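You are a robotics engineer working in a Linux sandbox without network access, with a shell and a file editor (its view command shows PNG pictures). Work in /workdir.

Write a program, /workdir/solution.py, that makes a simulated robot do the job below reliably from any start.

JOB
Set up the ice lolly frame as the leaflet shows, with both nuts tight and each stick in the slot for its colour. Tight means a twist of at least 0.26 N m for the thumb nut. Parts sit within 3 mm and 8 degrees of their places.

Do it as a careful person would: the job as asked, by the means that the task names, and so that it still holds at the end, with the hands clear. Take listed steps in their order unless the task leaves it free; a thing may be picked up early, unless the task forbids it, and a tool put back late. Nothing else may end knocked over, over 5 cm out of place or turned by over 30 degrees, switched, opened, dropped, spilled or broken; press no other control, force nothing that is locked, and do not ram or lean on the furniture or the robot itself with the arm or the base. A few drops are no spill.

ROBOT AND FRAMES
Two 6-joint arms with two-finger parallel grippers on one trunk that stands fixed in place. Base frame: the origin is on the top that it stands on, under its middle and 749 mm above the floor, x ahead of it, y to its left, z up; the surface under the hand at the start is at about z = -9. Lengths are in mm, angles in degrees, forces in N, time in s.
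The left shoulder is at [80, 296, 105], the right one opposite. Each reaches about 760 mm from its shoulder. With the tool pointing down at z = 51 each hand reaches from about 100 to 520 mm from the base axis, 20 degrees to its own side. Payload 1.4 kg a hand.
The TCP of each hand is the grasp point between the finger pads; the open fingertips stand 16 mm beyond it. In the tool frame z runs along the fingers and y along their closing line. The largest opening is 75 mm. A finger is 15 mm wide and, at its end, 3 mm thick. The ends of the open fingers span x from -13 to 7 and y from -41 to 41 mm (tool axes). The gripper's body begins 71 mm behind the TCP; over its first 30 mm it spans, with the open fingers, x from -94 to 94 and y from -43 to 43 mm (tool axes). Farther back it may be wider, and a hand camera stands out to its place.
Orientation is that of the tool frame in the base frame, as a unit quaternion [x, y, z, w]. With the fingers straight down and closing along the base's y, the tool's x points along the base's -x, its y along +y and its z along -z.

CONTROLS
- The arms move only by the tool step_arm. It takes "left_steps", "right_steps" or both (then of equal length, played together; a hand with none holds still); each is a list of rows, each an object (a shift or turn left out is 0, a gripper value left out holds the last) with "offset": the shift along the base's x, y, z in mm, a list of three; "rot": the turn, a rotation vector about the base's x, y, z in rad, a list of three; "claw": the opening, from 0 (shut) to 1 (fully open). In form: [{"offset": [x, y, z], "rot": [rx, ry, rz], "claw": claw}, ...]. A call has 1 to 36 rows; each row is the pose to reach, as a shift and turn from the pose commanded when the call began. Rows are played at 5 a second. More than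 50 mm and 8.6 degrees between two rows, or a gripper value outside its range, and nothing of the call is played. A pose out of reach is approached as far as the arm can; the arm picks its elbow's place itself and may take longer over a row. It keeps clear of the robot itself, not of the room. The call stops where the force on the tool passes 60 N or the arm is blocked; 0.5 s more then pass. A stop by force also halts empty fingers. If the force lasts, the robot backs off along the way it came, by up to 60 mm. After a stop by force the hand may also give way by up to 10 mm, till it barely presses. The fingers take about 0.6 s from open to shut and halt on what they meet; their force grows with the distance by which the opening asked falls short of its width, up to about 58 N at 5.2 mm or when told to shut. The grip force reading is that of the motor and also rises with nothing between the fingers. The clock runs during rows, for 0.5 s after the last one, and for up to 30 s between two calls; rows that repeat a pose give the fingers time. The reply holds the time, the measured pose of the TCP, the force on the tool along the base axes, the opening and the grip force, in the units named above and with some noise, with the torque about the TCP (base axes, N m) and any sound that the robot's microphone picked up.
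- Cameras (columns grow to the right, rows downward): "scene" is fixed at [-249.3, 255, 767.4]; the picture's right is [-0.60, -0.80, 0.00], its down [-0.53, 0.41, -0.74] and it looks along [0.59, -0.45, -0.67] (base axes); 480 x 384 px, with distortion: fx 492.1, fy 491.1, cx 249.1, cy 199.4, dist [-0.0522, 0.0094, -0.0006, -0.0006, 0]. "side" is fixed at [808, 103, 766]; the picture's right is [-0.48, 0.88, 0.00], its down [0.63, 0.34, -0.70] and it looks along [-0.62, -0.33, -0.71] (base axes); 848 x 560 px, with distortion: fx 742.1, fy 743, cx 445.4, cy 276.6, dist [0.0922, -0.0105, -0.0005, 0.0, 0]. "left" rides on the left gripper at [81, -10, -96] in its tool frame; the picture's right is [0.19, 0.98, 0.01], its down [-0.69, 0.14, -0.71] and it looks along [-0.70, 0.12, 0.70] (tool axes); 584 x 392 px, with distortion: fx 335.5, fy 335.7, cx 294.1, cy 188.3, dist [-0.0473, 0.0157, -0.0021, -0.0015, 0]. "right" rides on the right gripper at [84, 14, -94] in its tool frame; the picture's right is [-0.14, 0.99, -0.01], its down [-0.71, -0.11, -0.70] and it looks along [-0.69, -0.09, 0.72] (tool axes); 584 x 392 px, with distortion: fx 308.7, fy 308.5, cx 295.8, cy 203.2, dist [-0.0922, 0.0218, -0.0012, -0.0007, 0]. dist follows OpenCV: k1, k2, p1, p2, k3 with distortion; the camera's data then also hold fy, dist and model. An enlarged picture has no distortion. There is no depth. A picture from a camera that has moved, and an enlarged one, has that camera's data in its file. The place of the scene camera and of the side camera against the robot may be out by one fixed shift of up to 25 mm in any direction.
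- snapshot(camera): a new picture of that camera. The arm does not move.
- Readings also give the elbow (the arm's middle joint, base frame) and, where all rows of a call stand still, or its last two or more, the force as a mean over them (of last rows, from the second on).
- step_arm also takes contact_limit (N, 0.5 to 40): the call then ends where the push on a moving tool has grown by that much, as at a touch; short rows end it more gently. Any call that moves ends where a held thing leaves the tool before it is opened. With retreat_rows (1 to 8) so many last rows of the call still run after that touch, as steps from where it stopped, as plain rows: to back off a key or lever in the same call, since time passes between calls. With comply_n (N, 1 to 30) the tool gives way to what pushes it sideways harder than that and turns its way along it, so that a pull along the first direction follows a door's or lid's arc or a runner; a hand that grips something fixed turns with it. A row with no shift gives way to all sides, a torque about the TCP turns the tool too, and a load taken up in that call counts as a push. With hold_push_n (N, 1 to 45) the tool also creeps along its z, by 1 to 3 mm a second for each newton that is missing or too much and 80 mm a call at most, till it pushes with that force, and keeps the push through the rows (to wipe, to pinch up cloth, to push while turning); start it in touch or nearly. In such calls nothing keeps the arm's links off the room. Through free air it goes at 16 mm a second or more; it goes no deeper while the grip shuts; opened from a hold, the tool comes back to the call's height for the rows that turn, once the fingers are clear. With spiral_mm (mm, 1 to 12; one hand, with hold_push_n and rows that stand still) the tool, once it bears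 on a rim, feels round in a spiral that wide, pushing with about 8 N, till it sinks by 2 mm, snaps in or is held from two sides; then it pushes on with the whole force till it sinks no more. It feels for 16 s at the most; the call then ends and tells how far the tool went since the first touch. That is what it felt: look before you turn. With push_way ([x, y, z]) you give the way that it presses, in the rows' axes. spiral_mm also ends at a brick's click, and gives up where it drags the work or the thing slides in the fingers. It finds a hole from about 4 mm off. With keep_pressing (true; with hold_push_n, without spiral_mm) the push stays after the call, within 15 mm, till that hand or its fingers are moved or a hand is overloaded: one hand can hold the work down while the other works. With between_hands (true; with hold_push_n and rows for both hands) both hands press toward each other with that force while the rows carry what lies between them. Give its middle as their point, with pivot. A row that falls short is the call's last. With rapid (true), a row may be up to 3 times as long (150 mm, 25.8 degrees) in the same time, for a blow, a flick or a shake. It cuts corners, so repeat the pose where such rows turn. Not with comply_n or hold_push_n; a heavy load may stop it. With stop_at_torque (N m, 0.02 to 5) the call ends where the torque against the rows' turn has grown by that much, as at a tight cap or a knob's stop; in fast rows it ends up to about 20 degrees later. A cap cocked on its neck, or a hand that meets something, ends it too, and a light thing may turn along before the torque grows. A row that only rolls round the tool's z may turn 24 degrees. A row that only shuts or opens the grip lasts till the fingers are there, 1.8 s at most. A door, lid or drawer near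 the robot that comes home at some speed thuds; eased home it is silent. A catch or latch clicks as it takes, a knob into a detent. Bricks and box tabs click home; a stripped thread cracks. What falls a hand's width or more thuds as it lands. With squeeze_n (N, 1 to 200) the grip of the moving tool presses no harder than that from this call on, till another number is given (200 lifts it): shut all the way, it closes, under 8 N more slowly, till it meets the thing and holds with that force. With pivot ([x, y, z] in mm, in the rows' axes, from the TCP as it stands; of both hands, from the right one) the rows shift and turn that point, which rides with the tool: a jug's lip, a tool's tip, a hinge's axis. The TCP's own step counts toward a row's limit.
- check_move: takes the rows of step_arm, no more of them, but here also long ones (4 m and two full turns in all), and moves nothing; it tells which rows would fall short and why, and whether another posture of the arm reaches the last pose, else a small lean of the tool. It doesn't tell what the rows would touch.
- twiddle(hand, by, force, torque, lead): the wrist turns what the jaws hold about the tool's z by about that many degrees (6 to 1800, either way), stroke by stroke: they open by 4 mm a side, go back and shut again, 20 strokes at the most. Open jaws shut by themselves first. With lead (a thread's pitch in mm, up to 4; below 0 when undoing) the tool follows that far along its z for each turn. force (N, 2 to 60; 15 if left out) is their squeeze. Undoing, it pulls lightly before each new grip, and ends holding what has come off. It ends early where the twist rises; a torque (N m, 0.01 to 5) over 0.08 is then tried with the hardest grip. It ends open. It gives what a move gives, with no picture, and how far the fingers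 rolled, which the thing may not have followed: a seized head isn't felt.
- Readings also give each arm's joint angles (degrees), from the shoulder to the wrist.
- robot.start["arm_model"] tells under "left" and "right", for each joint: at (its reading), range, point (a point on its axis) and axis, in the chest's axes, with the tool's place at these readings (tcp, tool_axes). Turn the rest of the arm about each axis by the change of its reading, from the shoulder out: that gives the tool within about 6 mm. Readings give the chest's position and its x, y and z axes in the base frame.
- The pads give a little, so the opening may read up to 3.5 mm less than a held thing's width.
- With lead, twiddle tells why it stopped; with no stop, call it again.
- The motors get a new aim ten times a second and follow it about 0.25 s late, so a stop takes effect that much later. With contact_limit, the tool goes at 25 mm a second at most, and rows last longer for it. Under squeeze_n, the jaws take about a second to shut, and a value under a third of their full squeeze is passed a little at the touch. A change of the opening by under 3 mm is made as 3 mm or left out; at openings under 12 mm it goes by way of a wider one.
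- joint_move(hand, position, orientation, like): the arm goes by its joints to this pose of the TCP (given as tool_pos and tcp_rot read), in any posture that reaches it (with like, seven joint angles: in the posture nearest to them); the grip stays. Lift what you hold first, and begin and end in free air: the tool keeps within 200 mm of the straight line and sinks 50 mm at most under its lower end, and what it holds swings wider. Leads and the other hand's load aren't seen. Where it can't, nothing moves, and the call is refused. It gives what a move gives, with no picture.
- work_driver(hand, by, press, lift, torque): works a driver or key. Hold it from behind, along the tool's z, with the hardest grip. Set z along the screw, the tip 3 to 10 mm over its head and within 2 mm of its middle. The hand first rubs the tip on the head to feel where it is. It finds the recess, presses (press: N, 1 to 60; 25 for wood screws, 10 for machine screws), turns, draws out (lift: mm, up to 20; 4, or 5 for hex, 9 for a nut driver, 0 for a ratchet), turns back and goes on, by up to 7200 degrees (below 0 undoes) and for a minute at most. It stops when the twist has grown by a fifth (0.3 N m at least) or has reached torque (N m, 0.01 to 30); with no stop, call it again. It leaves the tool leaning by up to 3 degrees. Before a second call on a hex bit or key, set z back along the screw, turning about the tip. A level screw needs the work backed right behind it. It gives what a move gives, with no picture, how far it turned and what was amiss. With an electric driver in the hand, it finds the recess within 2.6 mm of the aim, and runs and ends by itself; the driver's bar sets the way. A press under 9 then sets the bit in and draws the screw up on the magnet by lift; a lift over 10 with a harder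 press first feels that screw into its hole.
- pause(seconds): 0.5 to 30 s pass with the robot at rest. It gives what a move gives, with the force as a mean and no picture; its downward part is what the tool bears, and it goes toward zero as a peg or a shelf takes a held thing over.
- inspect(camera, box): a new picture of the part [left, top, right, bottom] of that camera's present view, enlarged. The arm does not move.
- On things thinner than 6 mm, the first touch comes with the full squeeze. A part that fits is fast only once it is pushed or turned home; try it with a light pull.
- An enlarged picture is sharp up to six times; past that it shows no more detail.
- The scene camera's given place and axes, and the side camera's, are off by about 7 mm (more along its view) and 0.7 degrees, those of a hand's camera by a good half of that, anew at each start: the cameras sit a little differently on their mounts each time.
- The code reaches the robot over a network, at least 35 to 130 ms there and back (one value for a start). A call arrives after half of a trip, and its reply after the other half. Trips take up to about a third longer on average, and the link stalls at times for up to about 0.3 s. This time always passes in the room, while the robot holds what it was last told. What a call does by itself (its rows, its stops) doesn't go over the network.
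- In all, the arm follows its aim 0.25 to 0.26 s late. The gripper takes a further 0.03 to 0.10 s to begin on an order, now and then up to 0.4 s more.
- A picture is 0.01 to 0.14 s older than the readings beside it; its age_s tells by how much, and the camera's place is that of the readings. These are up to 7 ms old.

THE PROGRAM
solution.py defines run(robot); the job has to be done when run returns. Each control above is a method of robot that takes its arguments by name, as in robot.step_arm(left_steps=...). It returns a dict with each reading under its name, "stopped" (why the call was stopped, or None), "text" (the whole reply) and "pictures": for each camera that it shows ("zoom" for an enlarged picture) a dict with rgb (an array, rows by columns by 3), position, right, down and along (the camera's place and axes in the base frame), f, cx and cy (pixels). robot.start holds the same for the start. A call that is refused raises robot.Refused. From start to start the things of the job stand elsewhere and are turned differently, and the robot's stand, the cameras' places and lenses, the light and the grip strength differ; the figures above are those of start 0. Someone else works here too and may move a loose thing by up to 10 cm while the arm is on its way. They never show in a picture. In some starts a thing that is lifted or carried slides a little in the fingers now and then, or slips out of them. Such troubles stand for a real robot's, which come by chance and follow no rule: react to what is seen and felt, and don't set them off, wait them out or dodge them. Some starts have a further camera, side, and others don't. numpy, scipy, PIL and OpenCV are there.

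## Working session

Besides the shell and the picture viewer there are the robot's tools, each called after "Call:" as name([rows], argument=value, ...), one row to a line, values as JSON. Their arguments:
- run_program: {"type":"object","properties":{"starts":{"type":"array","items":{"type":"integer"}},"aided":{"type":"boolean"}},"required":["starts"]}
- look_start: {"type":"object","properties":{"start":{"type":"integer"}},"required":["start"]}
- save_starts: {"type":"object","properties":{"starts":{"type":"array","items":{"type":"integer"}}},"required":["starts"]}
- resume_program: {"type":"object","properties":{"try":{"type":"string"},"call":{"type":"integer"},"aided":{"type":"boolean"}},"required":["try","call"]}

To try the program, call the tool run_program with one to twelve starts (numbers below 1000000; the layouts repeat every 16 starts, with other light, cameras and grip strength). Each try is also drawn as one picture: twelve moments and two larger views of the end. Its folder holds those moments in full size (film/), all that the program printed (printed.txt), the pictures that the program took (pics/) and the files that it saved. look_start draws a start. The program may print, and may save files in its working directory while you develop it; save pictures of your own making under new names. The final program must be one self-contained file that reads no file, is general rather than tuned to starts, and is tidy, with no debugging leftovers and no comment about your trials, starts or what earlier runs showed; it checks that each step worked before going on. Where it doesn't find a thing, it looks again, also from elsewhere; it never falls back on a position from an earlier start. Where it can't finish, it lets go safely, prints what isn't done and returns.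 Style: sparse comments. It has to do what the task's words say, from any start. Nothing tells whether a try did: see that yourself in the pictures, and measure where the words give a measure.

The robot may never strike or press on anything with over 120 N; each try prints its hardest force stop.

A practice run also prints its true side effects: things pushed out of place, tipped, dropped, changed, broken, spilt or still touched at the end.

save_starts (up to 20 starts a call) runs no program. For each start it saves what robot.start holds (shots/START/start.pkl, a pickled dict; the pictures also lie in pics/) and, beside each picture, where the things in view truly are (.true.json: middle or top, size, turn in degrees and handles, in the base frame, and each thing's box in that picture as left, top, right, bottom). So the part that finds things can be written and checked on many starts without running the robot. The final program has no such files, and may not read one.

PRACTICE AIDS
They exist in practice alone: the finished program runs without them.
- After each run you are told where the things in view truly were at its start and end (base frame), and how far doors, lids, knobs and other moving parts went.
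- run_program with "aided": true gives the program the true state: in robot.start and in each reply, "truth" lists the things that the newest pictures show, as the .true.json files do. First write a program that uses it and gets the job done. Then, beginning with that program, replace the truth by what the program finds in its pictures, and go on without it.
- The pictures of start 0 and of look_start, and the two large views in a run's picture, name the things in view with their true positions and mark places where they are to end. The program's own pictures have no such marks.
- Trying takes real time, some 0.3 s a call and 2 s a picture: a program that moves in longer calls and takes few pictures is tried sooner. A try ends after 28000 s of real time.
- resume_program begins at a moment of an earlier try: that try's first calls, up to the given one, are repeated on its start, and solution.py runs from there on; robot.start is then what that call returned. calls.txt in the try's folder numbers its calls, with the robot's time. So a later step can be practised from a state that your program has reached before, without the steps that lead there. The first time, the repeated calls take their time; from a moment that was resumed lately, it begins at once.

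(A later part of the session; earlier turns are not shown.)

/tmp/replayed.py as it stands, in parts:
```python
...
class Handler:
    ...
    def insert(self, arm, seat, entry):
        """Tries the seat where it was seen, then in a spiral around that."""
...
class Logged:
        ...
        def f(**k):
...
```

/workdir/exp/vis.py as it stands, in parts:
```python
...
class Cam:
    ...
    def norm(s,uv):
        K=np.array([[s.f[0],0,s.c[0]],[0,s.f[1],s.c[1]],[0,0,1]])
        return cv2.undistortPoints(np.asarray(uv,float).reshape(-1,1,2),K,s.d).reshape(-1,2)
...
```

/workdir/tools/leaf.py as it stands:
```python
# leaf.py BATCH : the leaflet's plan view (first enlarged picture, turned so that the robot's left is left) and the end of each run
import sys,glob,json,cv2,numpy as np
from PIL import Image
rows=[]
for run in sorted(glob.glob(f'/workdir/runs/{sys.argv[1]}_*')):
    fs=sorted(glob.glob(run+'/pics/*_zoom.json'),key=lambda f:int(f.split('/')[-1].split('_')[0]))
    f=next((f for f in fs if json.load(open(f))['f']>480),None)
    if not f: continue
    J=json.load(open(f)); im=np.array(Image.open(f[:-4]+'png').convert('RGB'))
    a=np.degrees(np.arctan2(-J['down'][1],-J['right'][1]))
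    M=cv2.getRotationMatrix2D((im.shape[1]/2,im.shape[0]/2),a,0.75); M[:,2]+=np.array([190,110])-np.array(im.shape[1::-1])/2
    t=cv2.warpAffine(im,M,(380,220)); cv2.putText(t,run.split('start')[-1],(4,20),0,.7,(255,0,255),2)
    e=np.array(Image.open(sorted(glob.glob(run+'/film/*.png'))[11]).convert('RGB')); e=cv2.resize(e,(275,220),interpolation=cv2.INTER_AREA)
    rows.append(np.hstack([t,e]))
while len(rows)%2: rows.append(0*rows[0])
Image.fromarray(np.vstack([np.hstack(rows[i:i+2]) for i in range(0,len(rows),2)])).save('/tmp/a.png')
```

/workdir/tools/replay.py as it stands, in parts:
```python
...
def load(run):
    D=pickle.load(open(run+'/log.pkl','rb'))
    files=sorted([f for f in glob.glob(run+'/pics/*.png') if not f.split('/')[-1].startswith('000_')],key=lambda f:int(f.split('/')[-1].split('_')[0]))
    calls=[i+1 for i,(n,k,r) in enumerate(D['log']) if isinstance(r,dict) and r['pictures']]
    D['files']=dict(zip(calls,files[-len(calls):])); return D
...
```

Call:
run_program(starts=[210,211,212,213,214,215,216,217,218,219])

```text
start 210: the program ran to its end; ended at 1239 s after 861 calls; force stops 0; side effects: none; picture: runs/057_start210/film.png
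truly, at the start (base frame, mm): mould stand middle [353.0, -184.0, 59.0], turned -85.0 degrees; mould rack middle [215.0, -189.0, 5.0], turned -75.0 degrees; slotted cover middle [442.0, -134.0, 5.0], turned -82.0 degrees; lolly mould middle [194.0, 17.0, 40.0], turned -78.0 degrees; green stick middle [322.0, -409.0, 58.0], turned -84.0 degrees; lolly mould middle [151.0, 81.0, 40.0], turned -85.0 degrees; yellow stick middle [390.0, -402.0, 58.0], turned -84.0 degrees; lolly mould middle [282.0, 22.0, 40.0], turned -96.0 degrees; red stick middle [252.0, -416.0, 58.0], turned -84.0 degrees; lolly mould middle [210.0, 114.0, 40.0], turned -73.0 degrees; red stick middle [285.0, -412.0, 58.0], turned -84.0 degrees; lolly mould middle [350.0, 44.0, 40.0], turned -88.0 degrees; yellow stick middle [428.0, -399.0, 58.0], turned -84.0 degrees; lolly mould middle [318.0, 113.0, 40.0], turned -81.0 degrees; green stick middle [355.0, -406.0, 58.0], turned -84.0 degrees; thumb nut middle [219.0, -489.0, 8.0], turned -82.0 degrees
truly, at the end (base frame, mm): mould stand middle [352.0, -184.0, 59.0], turned -85.0 degrees; mould rack middle [351.0, -184.0, 71.0], turned -85.0 degrees; slotted cover middle [351.0, -184.0, 99.0], turned -85.0 degrees; lolly mould middle [361.0, -293.0, 54.0], turned -79.0 degrees; green stick middle [342.0, -75.0, 92.0], turned -85.0 degrees; lolly mould middle [356.0, -250.0, 54.0], turned -86.0 degrees; yellow stick middle [346.0, -119.0, 92.0], turned -84.0 degrees; lolly mould middle [353.0, -207.0, 54.0], turned -104.0 degrees; red stick middle [353.0, -205.0, 92.0], turned -85.0 degrees; lolly mould middle [349.0, -163.0, 54.0], turned -76.0 degrees; red stick middle [349.0, -162.0, 92.0], turned -85.0 degrees; lolly mould middle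 [346.0, -120.0, 54.0], turned -87.0 degrees; yellow stick middle [356.0, -249.0, 92.0], turned -86.0 degrees; lolly mould middle [342.0, -75.0, 54.0], turned -82.0 degrees; green stick middle [361.0, -293.0, 92.0], turned -85.0 degrees; thumb nut middle [339.0, -36.0, 113.0], turned -88.0 degrees
The frame is set up.

start 211: the program ran to its end; ended at 1405 s after 897 calls; force stops 0; side effects: none; picture: runs/057_start211/film.png
truly, at the start (base frame, mm): mould stand middle [353.0, 108.0, 48.0], turned -106.0 degrees; mould rack middle [227.0, 152.0, -2.0], turned -110.0 degrees; slotted cover middle [446.0, 101.0, -2.0], turned -102.0 degrees; lolly mould middle [246.0, 366.0, 30.0], turned -114.0 degrees; red stick middle [194.0, -61.0, 46.0], turned -104.0 degrees; lolly mould middle [163.0, 368.0, 30.0], turned -127.0 degrees; green stick middle [257.0, -77.0, 46.0], turned -104.0 degrees; lolly mould middle [499.0, 304.0, 30.0], turned -112.0 degrees; yellow stick middle [320.0, -92.0, 46.0], turned -104.0 degrees; lolly mould middle [353.0, 335.0, 30.0], turned -74.0 degrees; yellow stick middle [351.0, -100.0, 46.0], turned -104.0 degrees; lolly mould middle [425.0, 300.0, 30.0], turned -117.0 degrees; green stick middle [288.0, -85.0, 46.0], turned -104.0 degrees; lolly mould middle [414.0, 388.0, 30.0], turned -83.0 degrees; red stick middle [226.0, -69.0, 46.0], turned -104.0 degrees; thumb nut middle [94.0, -75.0, 1.0], turned -116.0 degrees
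truly, at the end (base frame, mm): mould stand middle [353.0, 108.0, 48.0], turned -106.0 degrees; mould rack middle [352.0, 109.0, 59.0], turned -106.0 degrees; slotted cover middle [352.0, 109.0, 84.0], turned -106.0 degrees; lolly mould middle [324.0, 13.0, 43.0], turned -147.0 degrees; red stick middle [380.0, 205.0, 78.0], turned -106.0 degrees; lolly mould middle [369.0, 166.0, 43.0], turned -154.0 degrees; green stick middle [369.0, 167.0, 78.0], turned -106.0 degrees; lolly mould middle [379.0, 205.0, 43.0], turned -118.0 degrees; yellow stick middle [358.0, 129.0, 78.0], turned -106.0 degrees; lolly mould middle [335.0, 51.0, 43.0], turned -87.0 degrees; yellow stick middle [347.0, 91.0, 78.0], turned -106.0 degrees; lolly mould middle [346.0, 90.0, 43.0], turned -122.0 degrees; green stick middle [336.0, 52.0, 78.0], turned -105.0 degrees; lolly mould middle [357.0, 128.0, 43.0], turned -111.0 degrees; red stick middle [325.0, 13.0, 78.0], turned -106.0 degrees; thumb nut middle [390.0, 239.0, 97.0], turned -163.0 degrees
The frame is set up.

start 212: the program ran to its end; ended at 1350 s after 806 calls; force stops 0; side effects: none; picture: runs/057_start212/film.png
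truly, at the start (base frame, mm): mould stand middle [286.0, -254.0, 53.0], turned -101.0 degrees; mould rack middle [182.0, -247.0, 3.0], turned -111.0 degrees; slotted cover middle [367.0, -284.0, 3.0], turned -100.0 degrees; lolly mould middle [135.0, -48.0, 35.0], turned -112.0 degrees; red stick middle [122.0, -442.0, 52.0], turned -100.0 degrees; lolly mould middle [160.0, 26.0, 35.0], turned -100.0 degrees; yellow stick middle [251.0, -464.0, 52.0], turned -100.0 degrees; lolly mould middle [230.0, -47.0, 35.0], turned -126.0 degrees; green stick middle [187.0, -453.0, 52.0], turned -100.0 degrees; lolly mould middle [255.0, 28.0, 35.0], turned -136.0 degrees; green stick middle [219.0, -459.0, 52.0], turned -100.0 degrees; lolly mould middle [410.0, -59.0, 35.0], turned -131.0 degrees; yellow stick middle [284.0, -470.0, 52.0], turned -100.0 degrees; lolly mould middle [328.0, -1.0, 35.0], turned -92.0 degrees; red stick middle [154.0, -447.0, 52.0], turned -100.0 degrees; thumb nut middle [33.0, -515.0, 6.0], turned -102.0 degrees
truly, at the end (base frame, mm): mould stand middle [285.0, -254.0, 53.0], turned -101.0 degrees; mould rack middle [284.0, -255.0, 65.0], turned -101.0 degrees; slotted cover middle [284.0, -255.0, 91.0], turned -101.0 degrees; lolly mould middle [265.0, -354.0, 49.0], turned -122.0 degrees; red stick middle [264.0, -355.0, 84.0], turned -101.0 degrees; lolly mould middle [280.0, -275.0, 49.0], turned -106.0 degrees; yellow stick middle [272.0, -315.0, 84.0], turned -101.0 degrees; lolly mould middle [272.0, -315.0, 49.0], turned -122.0 degrees; green stick middle [288.0, -235.0, 84.0], turned -101.0 degrees; lolly mould middle [288.0, -235.0, 49.0], turned -143.0 degrees; green stick middle [280.0, -275.0, 84.0], turned -101.0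 degrees; lolly mould middle [304.0, -156.0, 49.0], turned -138.0 degrees; yellow stick middle [295.0, -195.0, 84.0], turned -101.0 degrees; lolly mould middle [296.0, -196.0, 49.0], turned -95.0 degrees; red stick middle [303.0, -156.0, 84.0], turned -101.0 degrees; thumb nut middle [311.0, -119.0, 103.0], turned -98.0 degrees
The frame is set up.

start 213: the program ran to its end; ended at 1263 s after 852 calls; force stops 0; side effects: none; picture: runs/057_start213/film.png
truly, at the start (base frame, mm): mould stand middle [307.0, -234.0, 50.0], turned -93.0 degrees; mould rack middle [198.0, -228.0, -2.0], turned -82.0 degrees; slotted cover middle [420.0, -188.0, -2.0], turned -91.0 degrees; lolly mould middle [207.0, -26.0, 31.0], turned -92.0 degrees; red stick middle [222.0, -444.0, 49.0], turned -90.0 degrees; lolly mould middle [323.0, 113.0, 31.0], turned -101.0 degrees; green stick middle [291.0, -444.0, 49.0], turned -90.0 degrees; lolly mould middle [267.0, -18.0, 31.0], turned -71.0 degrees; yellow stick middle [358.0, -443.0, 49.0], turned -90.0 degrees; lolly mould middle [186.0, 58.0, 31.0], turned -93.0 degrees; yellow stick middle [394.0, -443.0, 49.0], turned -90.0 degrees; lolly mould middle [333.0, -21.0, 31.0], turned -90.0 degrees; green stick middle [325.0, -443.0, 49.0], turned -90.0 degrees; lolly mould middle [460.0, 58.0, 31.0], turned -72.0 degrees; red stick middle [254.0, -444.0, 49.0], turned -90.0 degrees; thumb nut middle [232.0, -565.0, 1.0], turned -92.0 degrees
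truly, at the end (base frame, mm): mould stand middle [308.0, -235.0, 50.0], turned -92.0 degrees; mould rack middle [308.0, -234.0, 62.0], turned -92.0 degrees; slotted cover middle [308.0, -234.0, 89.0], turned -92.0 degrees; lolly mould middle [303.0, -340.0, 45.0], turned -80.0 degrees; red stick middle [303.0, -341.0, 82.0], turned -92.0 degrees; lolly mould middle [310.0, -171.0, 46.0], turned -108.0 degrees; green stick middle [310.0, -171.0, 82.0], turned -92.0 degrees; lolly mould middle [306.0, -255.0, 45.0], turned -54.0 degrees; yellow stick middle [307.0, -255.0, 82.0], turned -92.0 degrees; lolly mould middle [305.0, -297.0, 45.0], turned -89.0 degrees; yellow stick middle [310.0, -213.0, 82.0], turned -92.0 degrees; lolly mould middle [308.0, -213.0, 45.0], turned -87.0 degrees; green stick middle [305.0, -298.0, 82.0], turned -92.0 degrees; lolly mould middle [313.0, -128.0, 46.0], turned -60.0 degrees; red stick middle [313.0, -128.0, 82.0], turned -92.0 degrees; thumb nut middle [315.0, -90.0, 103.0], turned 77.0 degrees
The frame is set up.

start 214: the program ran to its end; ended at 1217 s after 810 calls; force stops 0; side effects: none; picture: runs/057_start214/film.png
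truly, at the start (base frame, mm): mould stand middle [315.0, -207.0, 53.0], turned -87.0 degrees; mould rack middle [209.0, -203.0, -1.0], turned -94.0 degrees; slotted cover middle [401.0, -211.0, -1.0], turned -91.0 degrees; lolly mould middle [120.0, -33.0, 33.0], turned -109.0 degrees; yellow stick middle [317.0, -425.0, 51.0], turned -93.0 degrees; lolly mould middle [113.0, 37.0, 33.0], turned -120.0 degrees; green stick middle [248.0, -421.0, 51.0], turned -93.0 degrees; lolly mould middle [251.0, -1.0, 33.0], turned -112.0 degrees; red stick middle [178.0, -418.0, 51.0], turned -93.0 degrees; lolly mould middle [234.0, 68.0, 33.0], turned -103.0 degrees; red stick middle [213.0, -420.0, 51.0], turned -93.0 degrees; lolly mould middle [400.0, 26.0, 33.0], turned -101.0 degrees; green stick middle [282.0, -423.0, 51.0], turned -93.0 degrees; lolly mould middle [318.0, 102.0, 33.0], turned -115.0 degrees; yellow stick middle [352.0, -427.0, 51.0], turned -93.0 degrees; thumb nut middle [116.0, -485.0, 2.0], turned -80.0 degrees
truly, at the end (base frame, mm): mould stand middle [315.0, -207.0, 53.0], turned -87.0 degrees; mould rack middle [314.0, -208.0, 65.0], turned -87.0 degrees; slotted cover middle [314.0, -206.0, 92.0], turned -87.0 degrees; lolly mould middle [319.0, -314.0, 48.0], turned -114.0 degrees; yellow stick middle [319.0, -313.0, 85.0], turned -87.0 degrees; lolly mould middle [315.0, -229.0, 48.0], turned -137.0 degrees; green stick middle [310.0, -142.0, 85.0], turned -87.0 degrees; lolly mould middle [316.0, -271.0, 48.0], turned -129.0 degrees; red stick middle [314.0, -227.0, 85.0], turned -87.0 degrees; lolly mould middle [312.0, -186.0, 48.0], turned -105.0 degrees; red stick middle [312.0, -184.0, 85.0], turned -87.0 degrees; lolly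 mould middle [308.0, -101.0, 48.0], turned -110.0 degrees; green stick middle [317.0, -270.0, 85.0], turned -87.0 degrees; lolly mould middle [310.0, -143.0, 48.0], turned -119.0 degrees; yellow stick middle [308.0, -100.0, 85.0], turned -87.0 degrees; thumb nut middle [307.0, -61.0, 105.0], turned -98.0 degrees
The frame is set up.

start 215: the program ran to its end; ended at 1386 s after 940 calls; force stops 0; side effects: none; picture: runs/057_start215/film.png
truly, at the start (base frame, mm): mould stand middle [356.0, -208.0, 54.0], turned -87.0 degrees; mould rack middle [223.0, -219.0, -1.0], turned -89.0 degrees; slotted cover middle [448.0, -129.0, -1.0], turned -84.0 degrees; lolly mould middle [217.0, 0.0, 34.0], turned -80.0 degrees; red stick middle [260.0, -430.0, 53.0], turned -84.0 degrees; lolly mould middle [292.0, 138.0, 34.0], turned -103.0 degrees; green stick middle [332.0, -422.0, 53.0], turned -84.0 degrees; lolly mould middle [296.0, 6.0, 34.0], turned -90.0 degrees; yellow stick middle [404.0, -414.0, 53.0], turned -84.0 degrees; lolly mould middle [271.0, 64.0, 34.0], turned -81.0 degrees; yellow stick middle [440.0, -411.0, 53.0], turned -84.0 degrees; lolly mould middle [360.0, 4.0, 34.0], turned -80.0 degrees; green stick middle [368.0, -418.0, 53.0], turned -84.0 degrees; lolly mould middle [332.0, 74.0, 34.0], turned -98.0 degrees; red stick middle [296.0, -426.0, 53.0], turned -84.0 degrees; thumb nut middle [270.0, -540.0, 2.0], turned -84.0 degrees
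truly, at the end (base frame, mm): mould stand middle [346.0, -203.0, 54.0], turned -98.0 degrees; mould rack middle [345.0, -203.0, 67.0], turned -98.0 degrees; slotted cover middle [345.0, -203.0, 95.0], turned -98.0 degrees; lolly mould middle [328.0, -313.0, 49.0], turned -102.0 degrees; red stick middle [361.0, -92.0, 88.0], turned -98.0 degrees; lolly mould middle [361.0, -93.0, 49.0], turned -121.0 degrees; green stick middle [354.0, -137.0, 88.0], turned -98.0 degrees; lolly mould middle [336.0, -270.0, 49.0], turned -101.0 degrees; yellow stick middle [342.0, -224.0, 88.0], turned -98.0 degrees; lolly mould middle [341.0, -225.0, 49.0], turned -74.0 degrees; yellow stick middle [348.0, -180.0, 88.0], turned -98.0 degrees; lolly mould middle [349.0, -181.0, 49.0], turned -102.0 degrees; green stick middle [335.0, -269.0, 88.0], turned -98.0 degrees; lolly mould middle [355.0, -138.0, 49.0], turned -95.0 degrees; red stick middle [329.0, -313.0, 88.0], turned -98.0 degrees; thumb nut middle [368.0, -53.0, 109.0], turned 13.0 degrees
The frame is set up.

start 216: the program ran to its end; ended at 1335 s after 850 calls; force stops 0; side effects: none; picture: runs/057_start216/film.png
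truly, at the start (base frame, mm): mould stand middle [318.0, -206.0, 49.0], turned -89.0 degrees; mould rack middle [205.0, -213.0, -4.0], turned -82.0 degrees; slotted cover middle [438.0, -159.0, -4.0], turned -85.0 degrees; lolly mould middle [202.0, -14.0, 30.0], turned -92.0 degrees; red stick middle [282.0, -431.0, 48.0], turned -81.0 degrees; lolly mould middle [103.0, -10.0, 30.0], turned -84.0 degrees; green stick middle [350.0, -420.0, 48.0], turned -81.0 degrees; lolly mould middle [272.0, 4.0, 30.0], turned -83.0 degrees; yellow stick middle [419.0, -410.0, 48.0], turned -81.0 degrees; lolly mould middle [206.0, 63.0, 30.0], turned -94.0 degrees; yellow stick middle [453.0, -405.0, 48.0], turned -81.0 degrees; lolly mould middle [348.0, -6.0, 30.0], turned -87.0 degrees; green stick middle [385.0, -415.0, 48.0], turned -81.0 degrees; lolly mould middle [291.0, 84.0, 30.0], turned -72.0 degrees; red stick middle [316.0, -426.0, 48.0], turned -81.0 degrees; thumb nut middle [244.0, -513.0, -1.0], turned -95.0 degrees
truly, at the end (base frame, mm): mould stand middle [318.0, -206.0, 49.0], turned -89.0 degrees; mould rack middle [318.0, -205.0, 61.0], turned -89.0 degrees; slotted cover middle [319.0, -205.0, 89.0], turned -88.0 degrees; lolly mould middle [321.0, -313.0, 44.0], turned -92.0 degrees; red stick middle [316.0, -98.0, 82.0], turned -89.0 degrees; lolly mould middle [320.0, -270.0, 44.0], turned -71.0 degrees; green stick middle [317.0, -141.0, 82.0], turned -88.0 degrees; lolly mould middle [318.0, -183.0, 44.0], turned -83.0 degrees; yellow stick middle [319.0, -226.0, 82.0], turned -89.0 degrees; lolly mould middle [318.0, -226.0, 44.0], turned -95.0 degrees; yellow stick middle [318.0, -184.0, 82.0], turned -89.0 degrees; lolly mould middle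 [318.0, -141.0, 44.0], turned -92.0 degrees; green stick middle [320.0, -269.0, 82.0], turned -89.0 degrees; lolly mould middle [316.0, -99.0, 44.0], turned -68.0 degrees; red stick middle [321.0, -313.0, 81.0], turned -89.0 degrees; thumb nut middle [315.0, -60.0, 102.0], turned 85.0 degrees
The frame is set up.

start 217: the program ran to its end; ended at 1219 s after 825 calls; force stops 0; side effects: none; picture: runs/057_start217/film.png
truly, at the start (base frame, mm): mould stand middle [335.0, -181.0, 48.0], turned -81.0 degrees; mould rack middle [244.0, -174.0, -2.0], turned -79.0 degrees; slotted cover middle [420.0, -159.0, -2.0], turned -82.0 degrees; lolly mould middle [204.0, 14.0, 30.0], turned -87.0 degrees; red stick middle [240.0, -389.0, 47.0], turned -90.0 degrees; lolly mould middle [111.0, -45.0, 30.0], turned -94.0 degrees; green stick middle [305.0, -389.0, 47.0], turned -90.0 degrees; lolly mould middle [292.0, 19.0, 30.0], turned -73.0 degrees; yellow stick middle [369.0, -390.0, 47.0], turned -90.0 degrees; lolly mould middle [246.0, 113.0, 30.0], turned -73.0 degrees; yellow stick middle [402.0, -390.0, 47.0], turned -90.0 degrees; lolly mould middle [414.0, 51.0, 30.0], turned -110.0 degrees; green stick middle [337.0, -389.0, 47.0], turned -90.0 degrees; lolly mould middle [311.0, 110.0, 30.0], turned -77.0 degrees; red stick middle [272.0, -389.0, 47.0], turned -90.0 degrees; thumb nut middle [160.0, -398.0, 1.0], turned -51.0 degrees
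truly, at the end (base frame, mm): mould stand middle [335.0, -181.0, 48.0], turned -81.0 degrees; mould rack middle [334.0, -182.0, 59.0], turned -81.0 degrees; slotted cover middle [334.0, -181.0, 85.0], turned -81.0 degrees; lolly mould middle [343.0, -241.0, 44.0], turned -87.0 degrees; red stick middle [318.0, -82.0, 78.0], turned -81.0 degrees; lolly mould middle [349.0, -281.0, 44.0], turned -96.0 degrees; green stick middle [324.0, -122.0, 78.0], turned -81.0 degrees; lolly mould middle [337.0, -202.0, 44.0], turned -85.0 degrees; yellow stick middle [336.0, -200.0, 78.0], turned -81.0 degrees; lolly mould middle [330.0, -163.0, 44.0], turned -71.0 degrees; yellow stick middle [331.0, -161.0, 78.0], turned -82.0 degrees; lolly mould middle [318.0, -84.0, 44.0], turned -114.0 degrees; green stick middle [342.0, -240.0, 78.0], turned -82.0 degrees; lolly mould middle [325.0, -123.0, 44.0], turned -79.0 degrees; red stick middle [349.0, -280.0, 78.0], turned -81.0 degrees; thumb nut middle [355.0, -315.0, 97.0], turned 59.0 degrees
The frame is set up.

start 218: the program ran to its end; ended at 1342 s after 863 calls; force stops 0; side effects: none; picture: runs/057_start218/film.png
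truly, at the start (base frame, mm): mould stand middle [331.0, -194.0, 57.0], turned -87.0 degrees; mould rack middle [229.0, -206.0, 3.0], turned -81.0 degrees; slotted cover middle [428.0, -185.0, 3.0], turned -85.0 degrees; lolly mould middle [217.0, 3.0, 37.0], turned -85.0 degrees; green stick middle [308.0, -417.0, 56.0], turned -89.0 degrees; lolly mould middle [130.0, 39.0, 37.0], turned -87.0 degrees; yellow stick middle [378.0, -416.0, 56.0], turned -89.0 degrees; lolly mould middle [285.0, 22.0, 37.0], turned -83.0 degrees; red stick middle [237.0, -419.0, 56.0], turned -89.0 degrees; lolly mould middle [401.0, 129.0, 37.0], turned -105.0 degrees; red stick middle [272.0, -418.0, 56.0], turned -89.0 degrees; lolly mould middle [412.0, 25.0, 37.0], turned -90.0 degrees; yellow stick middle [413.0, -415.0, 56.0], turned -89.0 degrees; lolly mould middle [246.0, 121.0, 37.0], turned -83.0 degrees; green stick middle [343.0, -416.0, 56.0], turned -89.0 degrees; thumb nut middle [239.0, -509.0, 6.0], turned -82.0 degrees
truly, at the end (base frame, mm): mould stand middle [331.0, -194.0, 57.0], turned -87.0 degrees; mould rack middle [330.0, -195.0, 69.0], turned -87.0 degrees; slotted cover middle [330.0, -194.0, 97.0], turned -87.0 degrees; lolly mould middle [336.0, -303.0, 52.0], turned -80.0 degrees; green stick middle [324.0, -86.0, 90.0], turned -87.0 degrees; lolly mould middle [333.0, -260.0, 52.0], turned -101.0 degrees; yellow stick middle [333.0, -259.0, 90.0], turned -87.0 degrees; lolly mould middle [332.0, -216.0, 52.0], turned -75.0 degrees; red stick middle [331.0, -215.0, 90.0], turned -87.0 degrees; lolly mould middle [324.0, -87.0, 52.0], turned -107.0 degrees; red stick middle [328.0, -172.0, 90.0], turned -87.0 degrees; lolly mould middle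 [327.0, -130.0, 52.0], turned -95.0 degrees; yellow stick middle [326.0, -128.0, 90.0], turned -88.0 degrees; lolly mould middle [329.0, -173.0, 52.0], turned -87.0 degrees; green stick middle [335.0, -302.0, 90.0], turned -87.0 degrees; thumb nut middle [323.0, -46.0, 110.0], turned 106.0 degrees
The frame is set up.

start 219: the program ran to its end; ended at 1251 s after 814 calls; force stops 0; side effects: none; picture: runs/057_start219/film.png
truly, at the start (base frame, mm): mould stand middle [329.0, -212.0, 44.0], turned -92.0 degrees; mould rack middle [188.0, -213.0, -5.0], turned -106.0 degrees; slotted cover middle [422.0, -223.0, -5.0], turned -92.0 degrees; lolly mould middle [82.0, -135.0, 26.0], turned -84.0 degrees; red stick middle [70.0, -438.0, 43.0], turned -93.0 degrees; lolly mould middle [163.0, 21.0, 26.0], turned -108.0 degrees; green stick middle [136.0, -442.0, 43.0], turned -93.0 degrees; lolly mould middle [267.0, -24.0, 26.0], turned -114.0 degrees; yellow stick middle [197.0, -446.0, 43.0], turned -93.0 degrees; lolly mould middle [296.0, 61.0, 26.0], turned -89.0 degrees; yellow stick middle [229.0, -447.0, 43.0], turned -93.0 degrees; lolly mould middle [351.0, -20.0, 26.0], turned -100.0 degrees; green stick middle [165.0, -444.0, 43.0], turned -93.0 degrees; lolly mould middle [415.0, -32.0, 26.0], turned -78.0 degrees; red stick middle [102.0, -440.0, 43.0], turned -93.0 degrees; thumb nut middle [165.0, -515.0, -2.0], turned -129.0 degrees
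truly, at the end (base frame, mm): mould stand middle [330.0, -212.0, 44.0], turned -92.0 degrees; mould rack middle [330.0, -213.0, 55.0], turned -92.0 degrees; slotted cover middle [329.0, -213.0, 80.0], turned -92.0 degrees; lolly mould middle [326.0, -311.0, 39.0], turned -85.0 degrees; red stick middle [326.0, -311.0, 73.0], turned -92.0 degrees; lolly mould middle [328.0, -272.0, 39.0], turned -112.0 degrees; green stick middle [327.0, -272.0, 73.0], turned -92.0 degrees; lolly mould middle [329.0, -233.0, 39.0], turned -120.0 degrees; yellow stick middle [328.0, -233.0, 73.0], turned -92.0 degrees; lolly mould middle [331.0, -155.0, 39.0], turned -85.0 degrees; yellow stick middle [329.0, -194.0, 73.0], turned -92.0 degrees; lolly mould middle [330.0, -194.0, 39.0], turned -107.0 degrees; green stick middle [330.0, -155.0, 73.0], turned -92.0 degrees; lolly mould middle [332.0, -115.0, 39.0], turned -83.0 degrees; red stick middle [332.0, -115.0, 73.0], turned -92.0 degrees; thumb nut middle [334.0, -79.0, 92.0], turned -170.0 degrees
The frame is set up.
```

```bash
cd /workdir && export OMP_NUM_THREADS=1; ls runs/057_start210; head -5 runs/057_start210/calls.txt | cut -c1-400; cat runs/057_start210/printed.txt | cut -c1-300; ls runs/057_start210/pics | head; ls runs/057_start210/film; grep -h -o "left the tool\|thud\|crack" runs/057_*/calls.txt | sort | uniq -c; python3 tools/leaf.py 057; ls tools
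```

```text
calls.txt
film
film.png
pics
printed.txt
solution.py
1 0.1 s snapshot
2 0.1 s snapshot
3 2.5 s step_arm
4 2.6 s inspect
5 4.7 s step_arm
The frame is set up.
000_left.json
000_left.png
000_right.json
000_right.png
000_scene.json
000_scene.png
000_side.json
000_side.png
001_left.json
001_left.png
00_0s.png
01_57s.png
02_87s.png
03_139s.png
04_222s.png
05_308s.png
06_381s.png
07_530s.png
08_736s.png
09_959s.png
10_1066s.png
11_1239s.png
alias.py
calls.py
dev.py
ed.py
env.py
feas.py
free.py
gaps.py
grips.py
holds.py
kp.py
lay.py
leaf.py
lint.py
mc.py
mcl.py
mkstate.py
mont.py
moves.py
n.sh
ql.py
replay.py
rise.py
screen.py
show.py
st.py
sticks.py
tips.py
tq.py
tt.sh
watcheval.py
watchset.py
```

View /tmp/a.png

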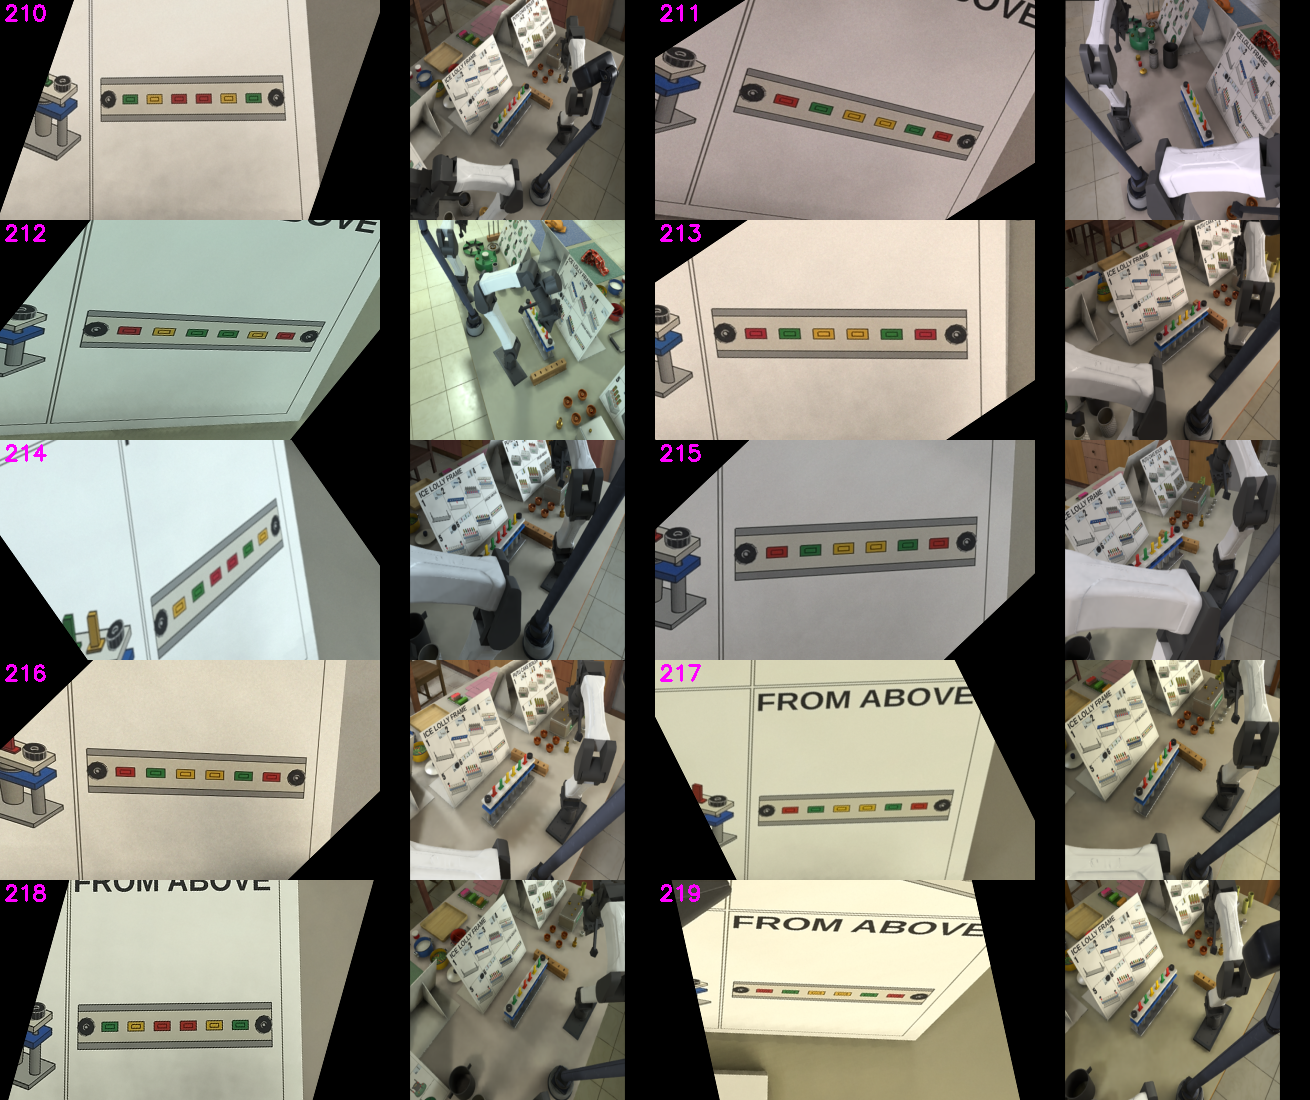

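```bash
cd /workdir && export OMP_NUM_THREADS=1 && cat > /tmp/chk.py <<'EOF'
import numpy as np, json, glob
D={210:dict(st=(352,-184,59),rack=(351,-184,71),cover=(351,-184,99),nut=(339,-36,113),m=[(361,-293,54),(356,-250,54),(353,-207,54),(349,-163,54),(346,-120,54),(342,-75,54)],s=[(342,-75,92),(346,-119,92),(353,-205,92),(349,-162,92),(356,-249,92),(361,-293,92)]),
211:dict(st=(353,108,48),rack=(352,109,59),cover=(352,109,84),nut=(390,239,97),m=[(324,13,43),(369,166,43),(379,205,43),(335,51,43),(346,90,43),(357,128,43)],s=[(380,205,78),(369,167,78),(358,129,78),(347,91,78),(336,52,78),(325,13,78)]),
212:dict(st=(285,-254,53),rack=(284,-255,65),cover=(284,-255,91),nut=(311,-119,103),m=[(265,-354,49),(280,-275,49),(272,-315,49),(288,-235,49),(304,-156,49),(296,-196,49)],s=[(264,-355,84),(272,-315,84),(288,-235,84),(280,-275,84),(295,-195,84),(303,-156,84)]),
213:dict(st=(308,-235,50),rack=(308,-234,62),cover=(308,-234,89),nut=(315,-90,103),m=[(303,-340,45),(310,-171,46),(306,-255,45),(305,-297,45),(308,-213,45),(313,-128,46)],s=[(303,-341,82),(310,-171,82),(307,-255,82),(310,-213,82),(305,-298,82),(313,-128,82)]),
214:dict(st=(315,-207,53),rack=(314,-208,65),cover=(314,-206,92),nut=(307,-61,105),m=[(319,-314,48),(315,-229,48),(316,-271,48),(312,-186,48),(308,-101,48),(310,-143,48)],s=[(319,-313,85),(310,-142,85),(314,-227,85),(312,-184,85),(317,-270,85),(308,-100,85)]),
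215:dict(st=(346,-203,54),rack=(345,-203,67),cover=(345,-203,95),nut=(368,-53,109),m=[(328,-313,49),(361,-93,49),(336,-270,49),(341,-225,49),(349,-181,49),(355,-138,49)],s=[(361,-92,88),(354,-137,88),(342,-224,88),(348,-180,88),(335,-269,88),(329,-313,88)]),
216:dict(st=(318,-206,49),rack=(318,-205,61),cover=(319,-205,89),nut=(315,-60,102),m=[(321,-313,44),(320,-270,44),(318,-183,44),(318,-226,44),(318,-141,44),(316,-99,44)],s=[(316,-98,82),(317,-141,82),(319,-226,82),(318,-184,82),(320,-269,82),(321,-313,81)]),
217:dict(st=(335,-181,48),rack=(334,-182,59),cover=(334,-181,85),nut=(355,-315,97),m=[(343,-241,44),(349,-281,44),(337,-202,44),(330,-163,44),(318,-84,44),(325,-123,44)],s=[(318,-82,78),(324,-122,78),(336,-200,78),(331,-161,78),(342,-240,78),(349,-280,78)]),
218:dict(st=(331,-194,57),rack=(330,-195,69),cover=(330,-194,97),nut=(323,-46,110),m=[(336,-303,52),(333,-260,52),(332,-216,52),(324,-87,52),(327,-130,52),(329,-173,52)],s=[(324,-86,90),(333,-259,90),(331,-215,90),(328,-172,90),(326,-128,90),(335,-302,90)]),
219:dict(st=(330,-212,44),rack=(330,-213,55),cover=(329,-213,80),nut=(334,-79,92),m=[(326,-311,39),(328,-272,39),(329,-233,39),(331,-155,39),(330,-194,39),(332,-115,39)],s=[(326,-311,73),(327,-272,73),(328,-233,73),(329,-194,73),(330,-155,73),(332,-115,73)])}
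for k,d in D.items():
    st=np.array(d['st'],float); v=np.array(d['nut'])-st; v[2]=0; s=np.linalg.norm(v)/143; u=v/np.linalg.norm(v)*np.sign(v[1])
    P=st+np.outer(42*s*(np.arange(6)-2.5),u); z=lambda h:np.array([0,0,(h-57.2)*s]); f=lambda L,h:np.linalg.norm(np.array(sorted(L,key=lambda p:p[1]))-P-z(h),axis=1).max().round(1)
    # pictures taken from a lookout (camera high, whole view), as runs of call numbers
    calls=[l.split() for l in open(f'runs/057_start{k}/calls.txt')]; pc=[c for c in calls if c[3] in('inspect','snapshot')]
    js=sorted([x for x in glob.glob(f'runs/057_start{k}/pics/*.json') if '/000_' not in x and 'true' not in x],key=lambda x:int(x.split('/')[-1].split('_')[0]))
    runs=[]
    for c,j in zip(pc,js):
        J=json.load(open(j))
        if J['f']<400 and J['position'][2]>275:
            if runs and int(c[0])-runs[-1][1]<=6: runs[-1][1]=int(c[0]); runs[-1][3]+=1
            else: runs.append([int(c[0]),int(c[0]),c[1],1,j.split('/')[-1][:3]])
    print(k,'rack',np.linalg.norm(d['rack']-st-z(69)).round(1),'cover',np.linalg.norm(d['cover']-st-z(96)).round(1),'nut dz',round(d['nut'][2]-st[2]-z(108.9)[2],1),'moulds',f(d['m'],52.5),'sticks',f(d['s'],89),[r for r in runs if r[3]>1])
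EOF
python3 /tmp/chk.py
```

```text
210 rack 1.0 cover 1.0 nut dz 0.3 moulds 1.9 sticks 1.7 [[4, 44, '2.6', 16, '004'], [680, 689, '998.7', 4, '729'], [826, 859, '1194.6', 12, '879']]
211 rack 1.4 cover 1.7 nut dz -0.2 moulds 2.2 sticks 2.3 [[4, 48, '2.9', 21, '004'], [221, 230, '390.6', 4, '254'], [703, 713, '1137.4', 4, '756'], [862, 895, '1361.3', 11, '919']]
212 rack 1.6 cover 1.6 nut dz 0.3 moulds 2.2 sticks 2.7 [[4, 43, '3.1', 18, '004'], [619, 628, '1083.8', 4, '669'], [774, 804, '1302.8', 10, '827']]
213 rack 1.0 cover 1.1 nut dz 0.5 moulds 1.9 sticks 1.3 [[4, 42, '2.7', 17, '004'], [817, 850, '1223.2', 10, '871']]
214 rack 1.4 cover 1.6 nut dz -0.9 moulds 2.6 sticks 2.7 [[4, 22, '2.5', 9, '004'], [30, 48, '59.9', 7, '036'], [615, 624, '952.5', 4, '664'], [775, 805, '1172.9', 11, '828']]
215 rack 1.1 cover 1.0 nut dz 0.2 moulds 1.9 sticks 1.7 [[4, 41, '2.5', 15, '004'], [740, 749, '1132.1', 4, '792'], [905, 938, '1347.1', 11, '960']]
216 rack 1.0 cover 1.5 nut dz 0.2 moulds 1.6 sticks 1.6 [[4, 44, '2.9', 17, '004'], [657, 666, '1075.3', 4, '709'], [818, 848, '1295.8', 8, '873']]
217 rack 1.4 cover 1.0 nut dz 0.0 moulds 2.7 sticks 2.4 [[4, 47, '2.8', 18, '004'], [793, 823, '1178.7', 10, '846']]
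218 rack 1.4 cover 1.0 nut dz -0.6 moulds 2.0 sticks 2.0 [[4, 43, '2.5', 17, '004'], [53, 55, '132.6', 2, '068'], [676, 685, '1088.5', 4, '729'], [831, 861, '1299.5', 11, '887']]
219 rack 1.0 cover 1.4 nut dz -0.1 moulds 1.9 sticks 2.4 [[4, 44, '2.8', 18, '004'], [626, 635, '973.0', 4, '675'], [785, 812, '1214.5', 8, '838']]
```

View /workdir/runs/057_start215/film.png

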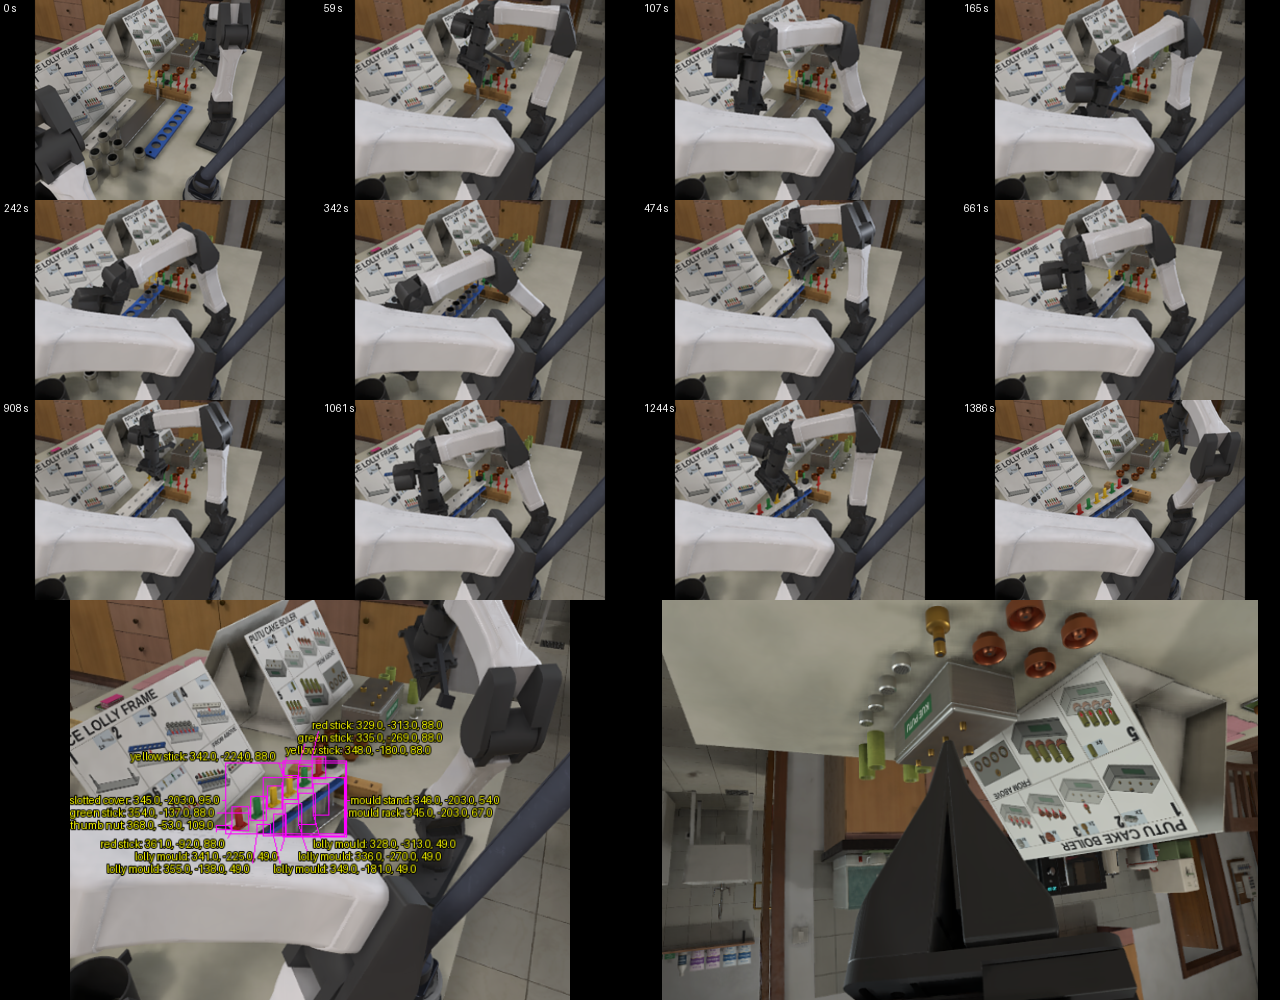

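```bash
cd /workdir && export OMP_NUM_THREADS=1 && cat > tools/fin.py <<'EOF'
import sys, glob, json, cv2, numpy as np
def pics(run):
    calls=[l.split() for l in open(f'runs/{run}/calls.txt')]; pc=[c for c in calls if c[3] in('inspect','snapshot')]
    js=sorted([x for x in glob.glob(f'runs/{run}/pics/*.png') if '/000_' not in x],key=lambda x:int(x.split('/')[-1].split('_')[0]))
    assert len(pc)==len(js); return [(int(c[0]),float(c[1]),j) for c,j in zip(pc,js)]
if __name__=='__main__':
    ims=[]
    for a in sys.argv[1:]:
        run,r=a.split(':'); lo,hi,*st=map(int,r.split('-'))
        for n,t,f in [p for p in pics(run) if lo<=p[0]<=hi][::(st or [1])[0]]:
            im=cv2.resize(cv2.imread(f),(234,157),interpolation=cv2.INTER_AREA); cv2.putText(im,f'{run[-3:]}:{n} {t:.0f}s',(3,14),0,.45,(0,255,255)); ims.append(im)
    ims+=[0*ims[0]]*(-len(ims)%7); cv2.imwrite('/tmp/a.png',np.vstack([np.hstack(ims[i:i+7]) for i in range(0,len(ims),7)]))
EOF
python3 tools/fin.py 057_start211:195-262 057_start218:44-85; python3 - <<'EOF'
import sys; sys.path.insert(0,'/workdir/tools')
from fin import *
for k in range(210,220):
    P=pics(f'057_start{k}'); rs=[]; dbl=[]
    for (n,t,f),(m,u,g) in zip(P,P[1:]):
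        J=json.load(open(g[:-3]+'json'))
        if m-n==1 and 50<m<P[-1][0]-36: dbl.append(m)
        if J['f']<400 and J['position'][2]<240 and m-n in(2,3) and u-t<(1.9 if m-n==2 else 3.9) and 700<u<1140:
            if rs and rs[-1][1]==n: rs[-1][1]=m
            else: rs.append([n,m])
    print(k,'tighten',rs,'\n    lookouts',dbl)
EOF
```

```text
210 tighten [[445, 468], [505, 520], [531, 546], [555, 652], [665, 674]] 
    lookouts [85, 108, 130, 153, 176, 198, 260, 285, 681, 684, 687, 690, 702, 725, 747, 770, 792, 814]
211 tighten [[512, 521], [578, 593], [604, 675], [688, 697]] 
    lookouts [88, 112, 136, 158, 181, 203, 222, 225, 228, 231, 269, 296, 704, 707, 711, 714, 727, 752, 774, 800, 824, 849]
212 tighten [[476, 485], [544, 569], [582, 613]] 
    lookouts [85, 108, 130, 152, 174, 199, 255, 285, 620, 623, 626, 629, 641, 664, 687, 712, 735, 759]
213 tighten [[469, 476], [508, 637], [650, 659]] 
    lookouts [87, 109, 132, 157, 182, 205, 258, 286, 666, 669, 672, 675, 688, 713, 735, 758, 781, 805]
214 tighten [[444, 451], [502, 525], [536, 567], [580, 609]] 
    lookouts [51, 91, 114, 138, 160, 182, 206, 260, 287, 616, 619, 622, 625, 639, 663, 687, 712, 737, 761]
215 tighten [[453, 470], [515, 536], [544, 599], [607, 634], [647, 654], [662, 665], [673, 680], [688, 691], [699, 706], [714, 717], [725, 734]] 
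    lookouts [84, 107, 129, 151, 174, 196, 251, 278, 741, 744, 747, 750, 764, 787, 813, 838, 863, 889]
216 tighten [[482, 489], [523, 630], [644, 651]] 
    lookouts [84, 106, 129, 151, 174, 199, 248, 274, 658, 661, 664, 667, 681, 704, 730, 754, 778, 802]
217 tighten [[458, 465], [506, 521], [532, 551], [560, 597], [610, 633]] 
    lookouts [90, 113, 135, 158, 181, 204, 270, 293, 640, 643, 646, 649, 662, 685, 708, 732, 754, 777]
218 tighten [[499, 510], [553, 616], [624, 649], [663, 670]] 
    lookouts [58, 61, 101, 125, 149, 173, 196, 221, 276, 301, 677, 680, 683, 686, 698, 721, 744, 768, 792, 815]
219 tighten [[422, 433], [472, 487], [501, 598], [611, 620]] 
    lookouts [85, 107, 129, 153, 176, 199, 253, 277, 627, 630, 633, 636, 649, 673, 697, 719, 742, 766]
```

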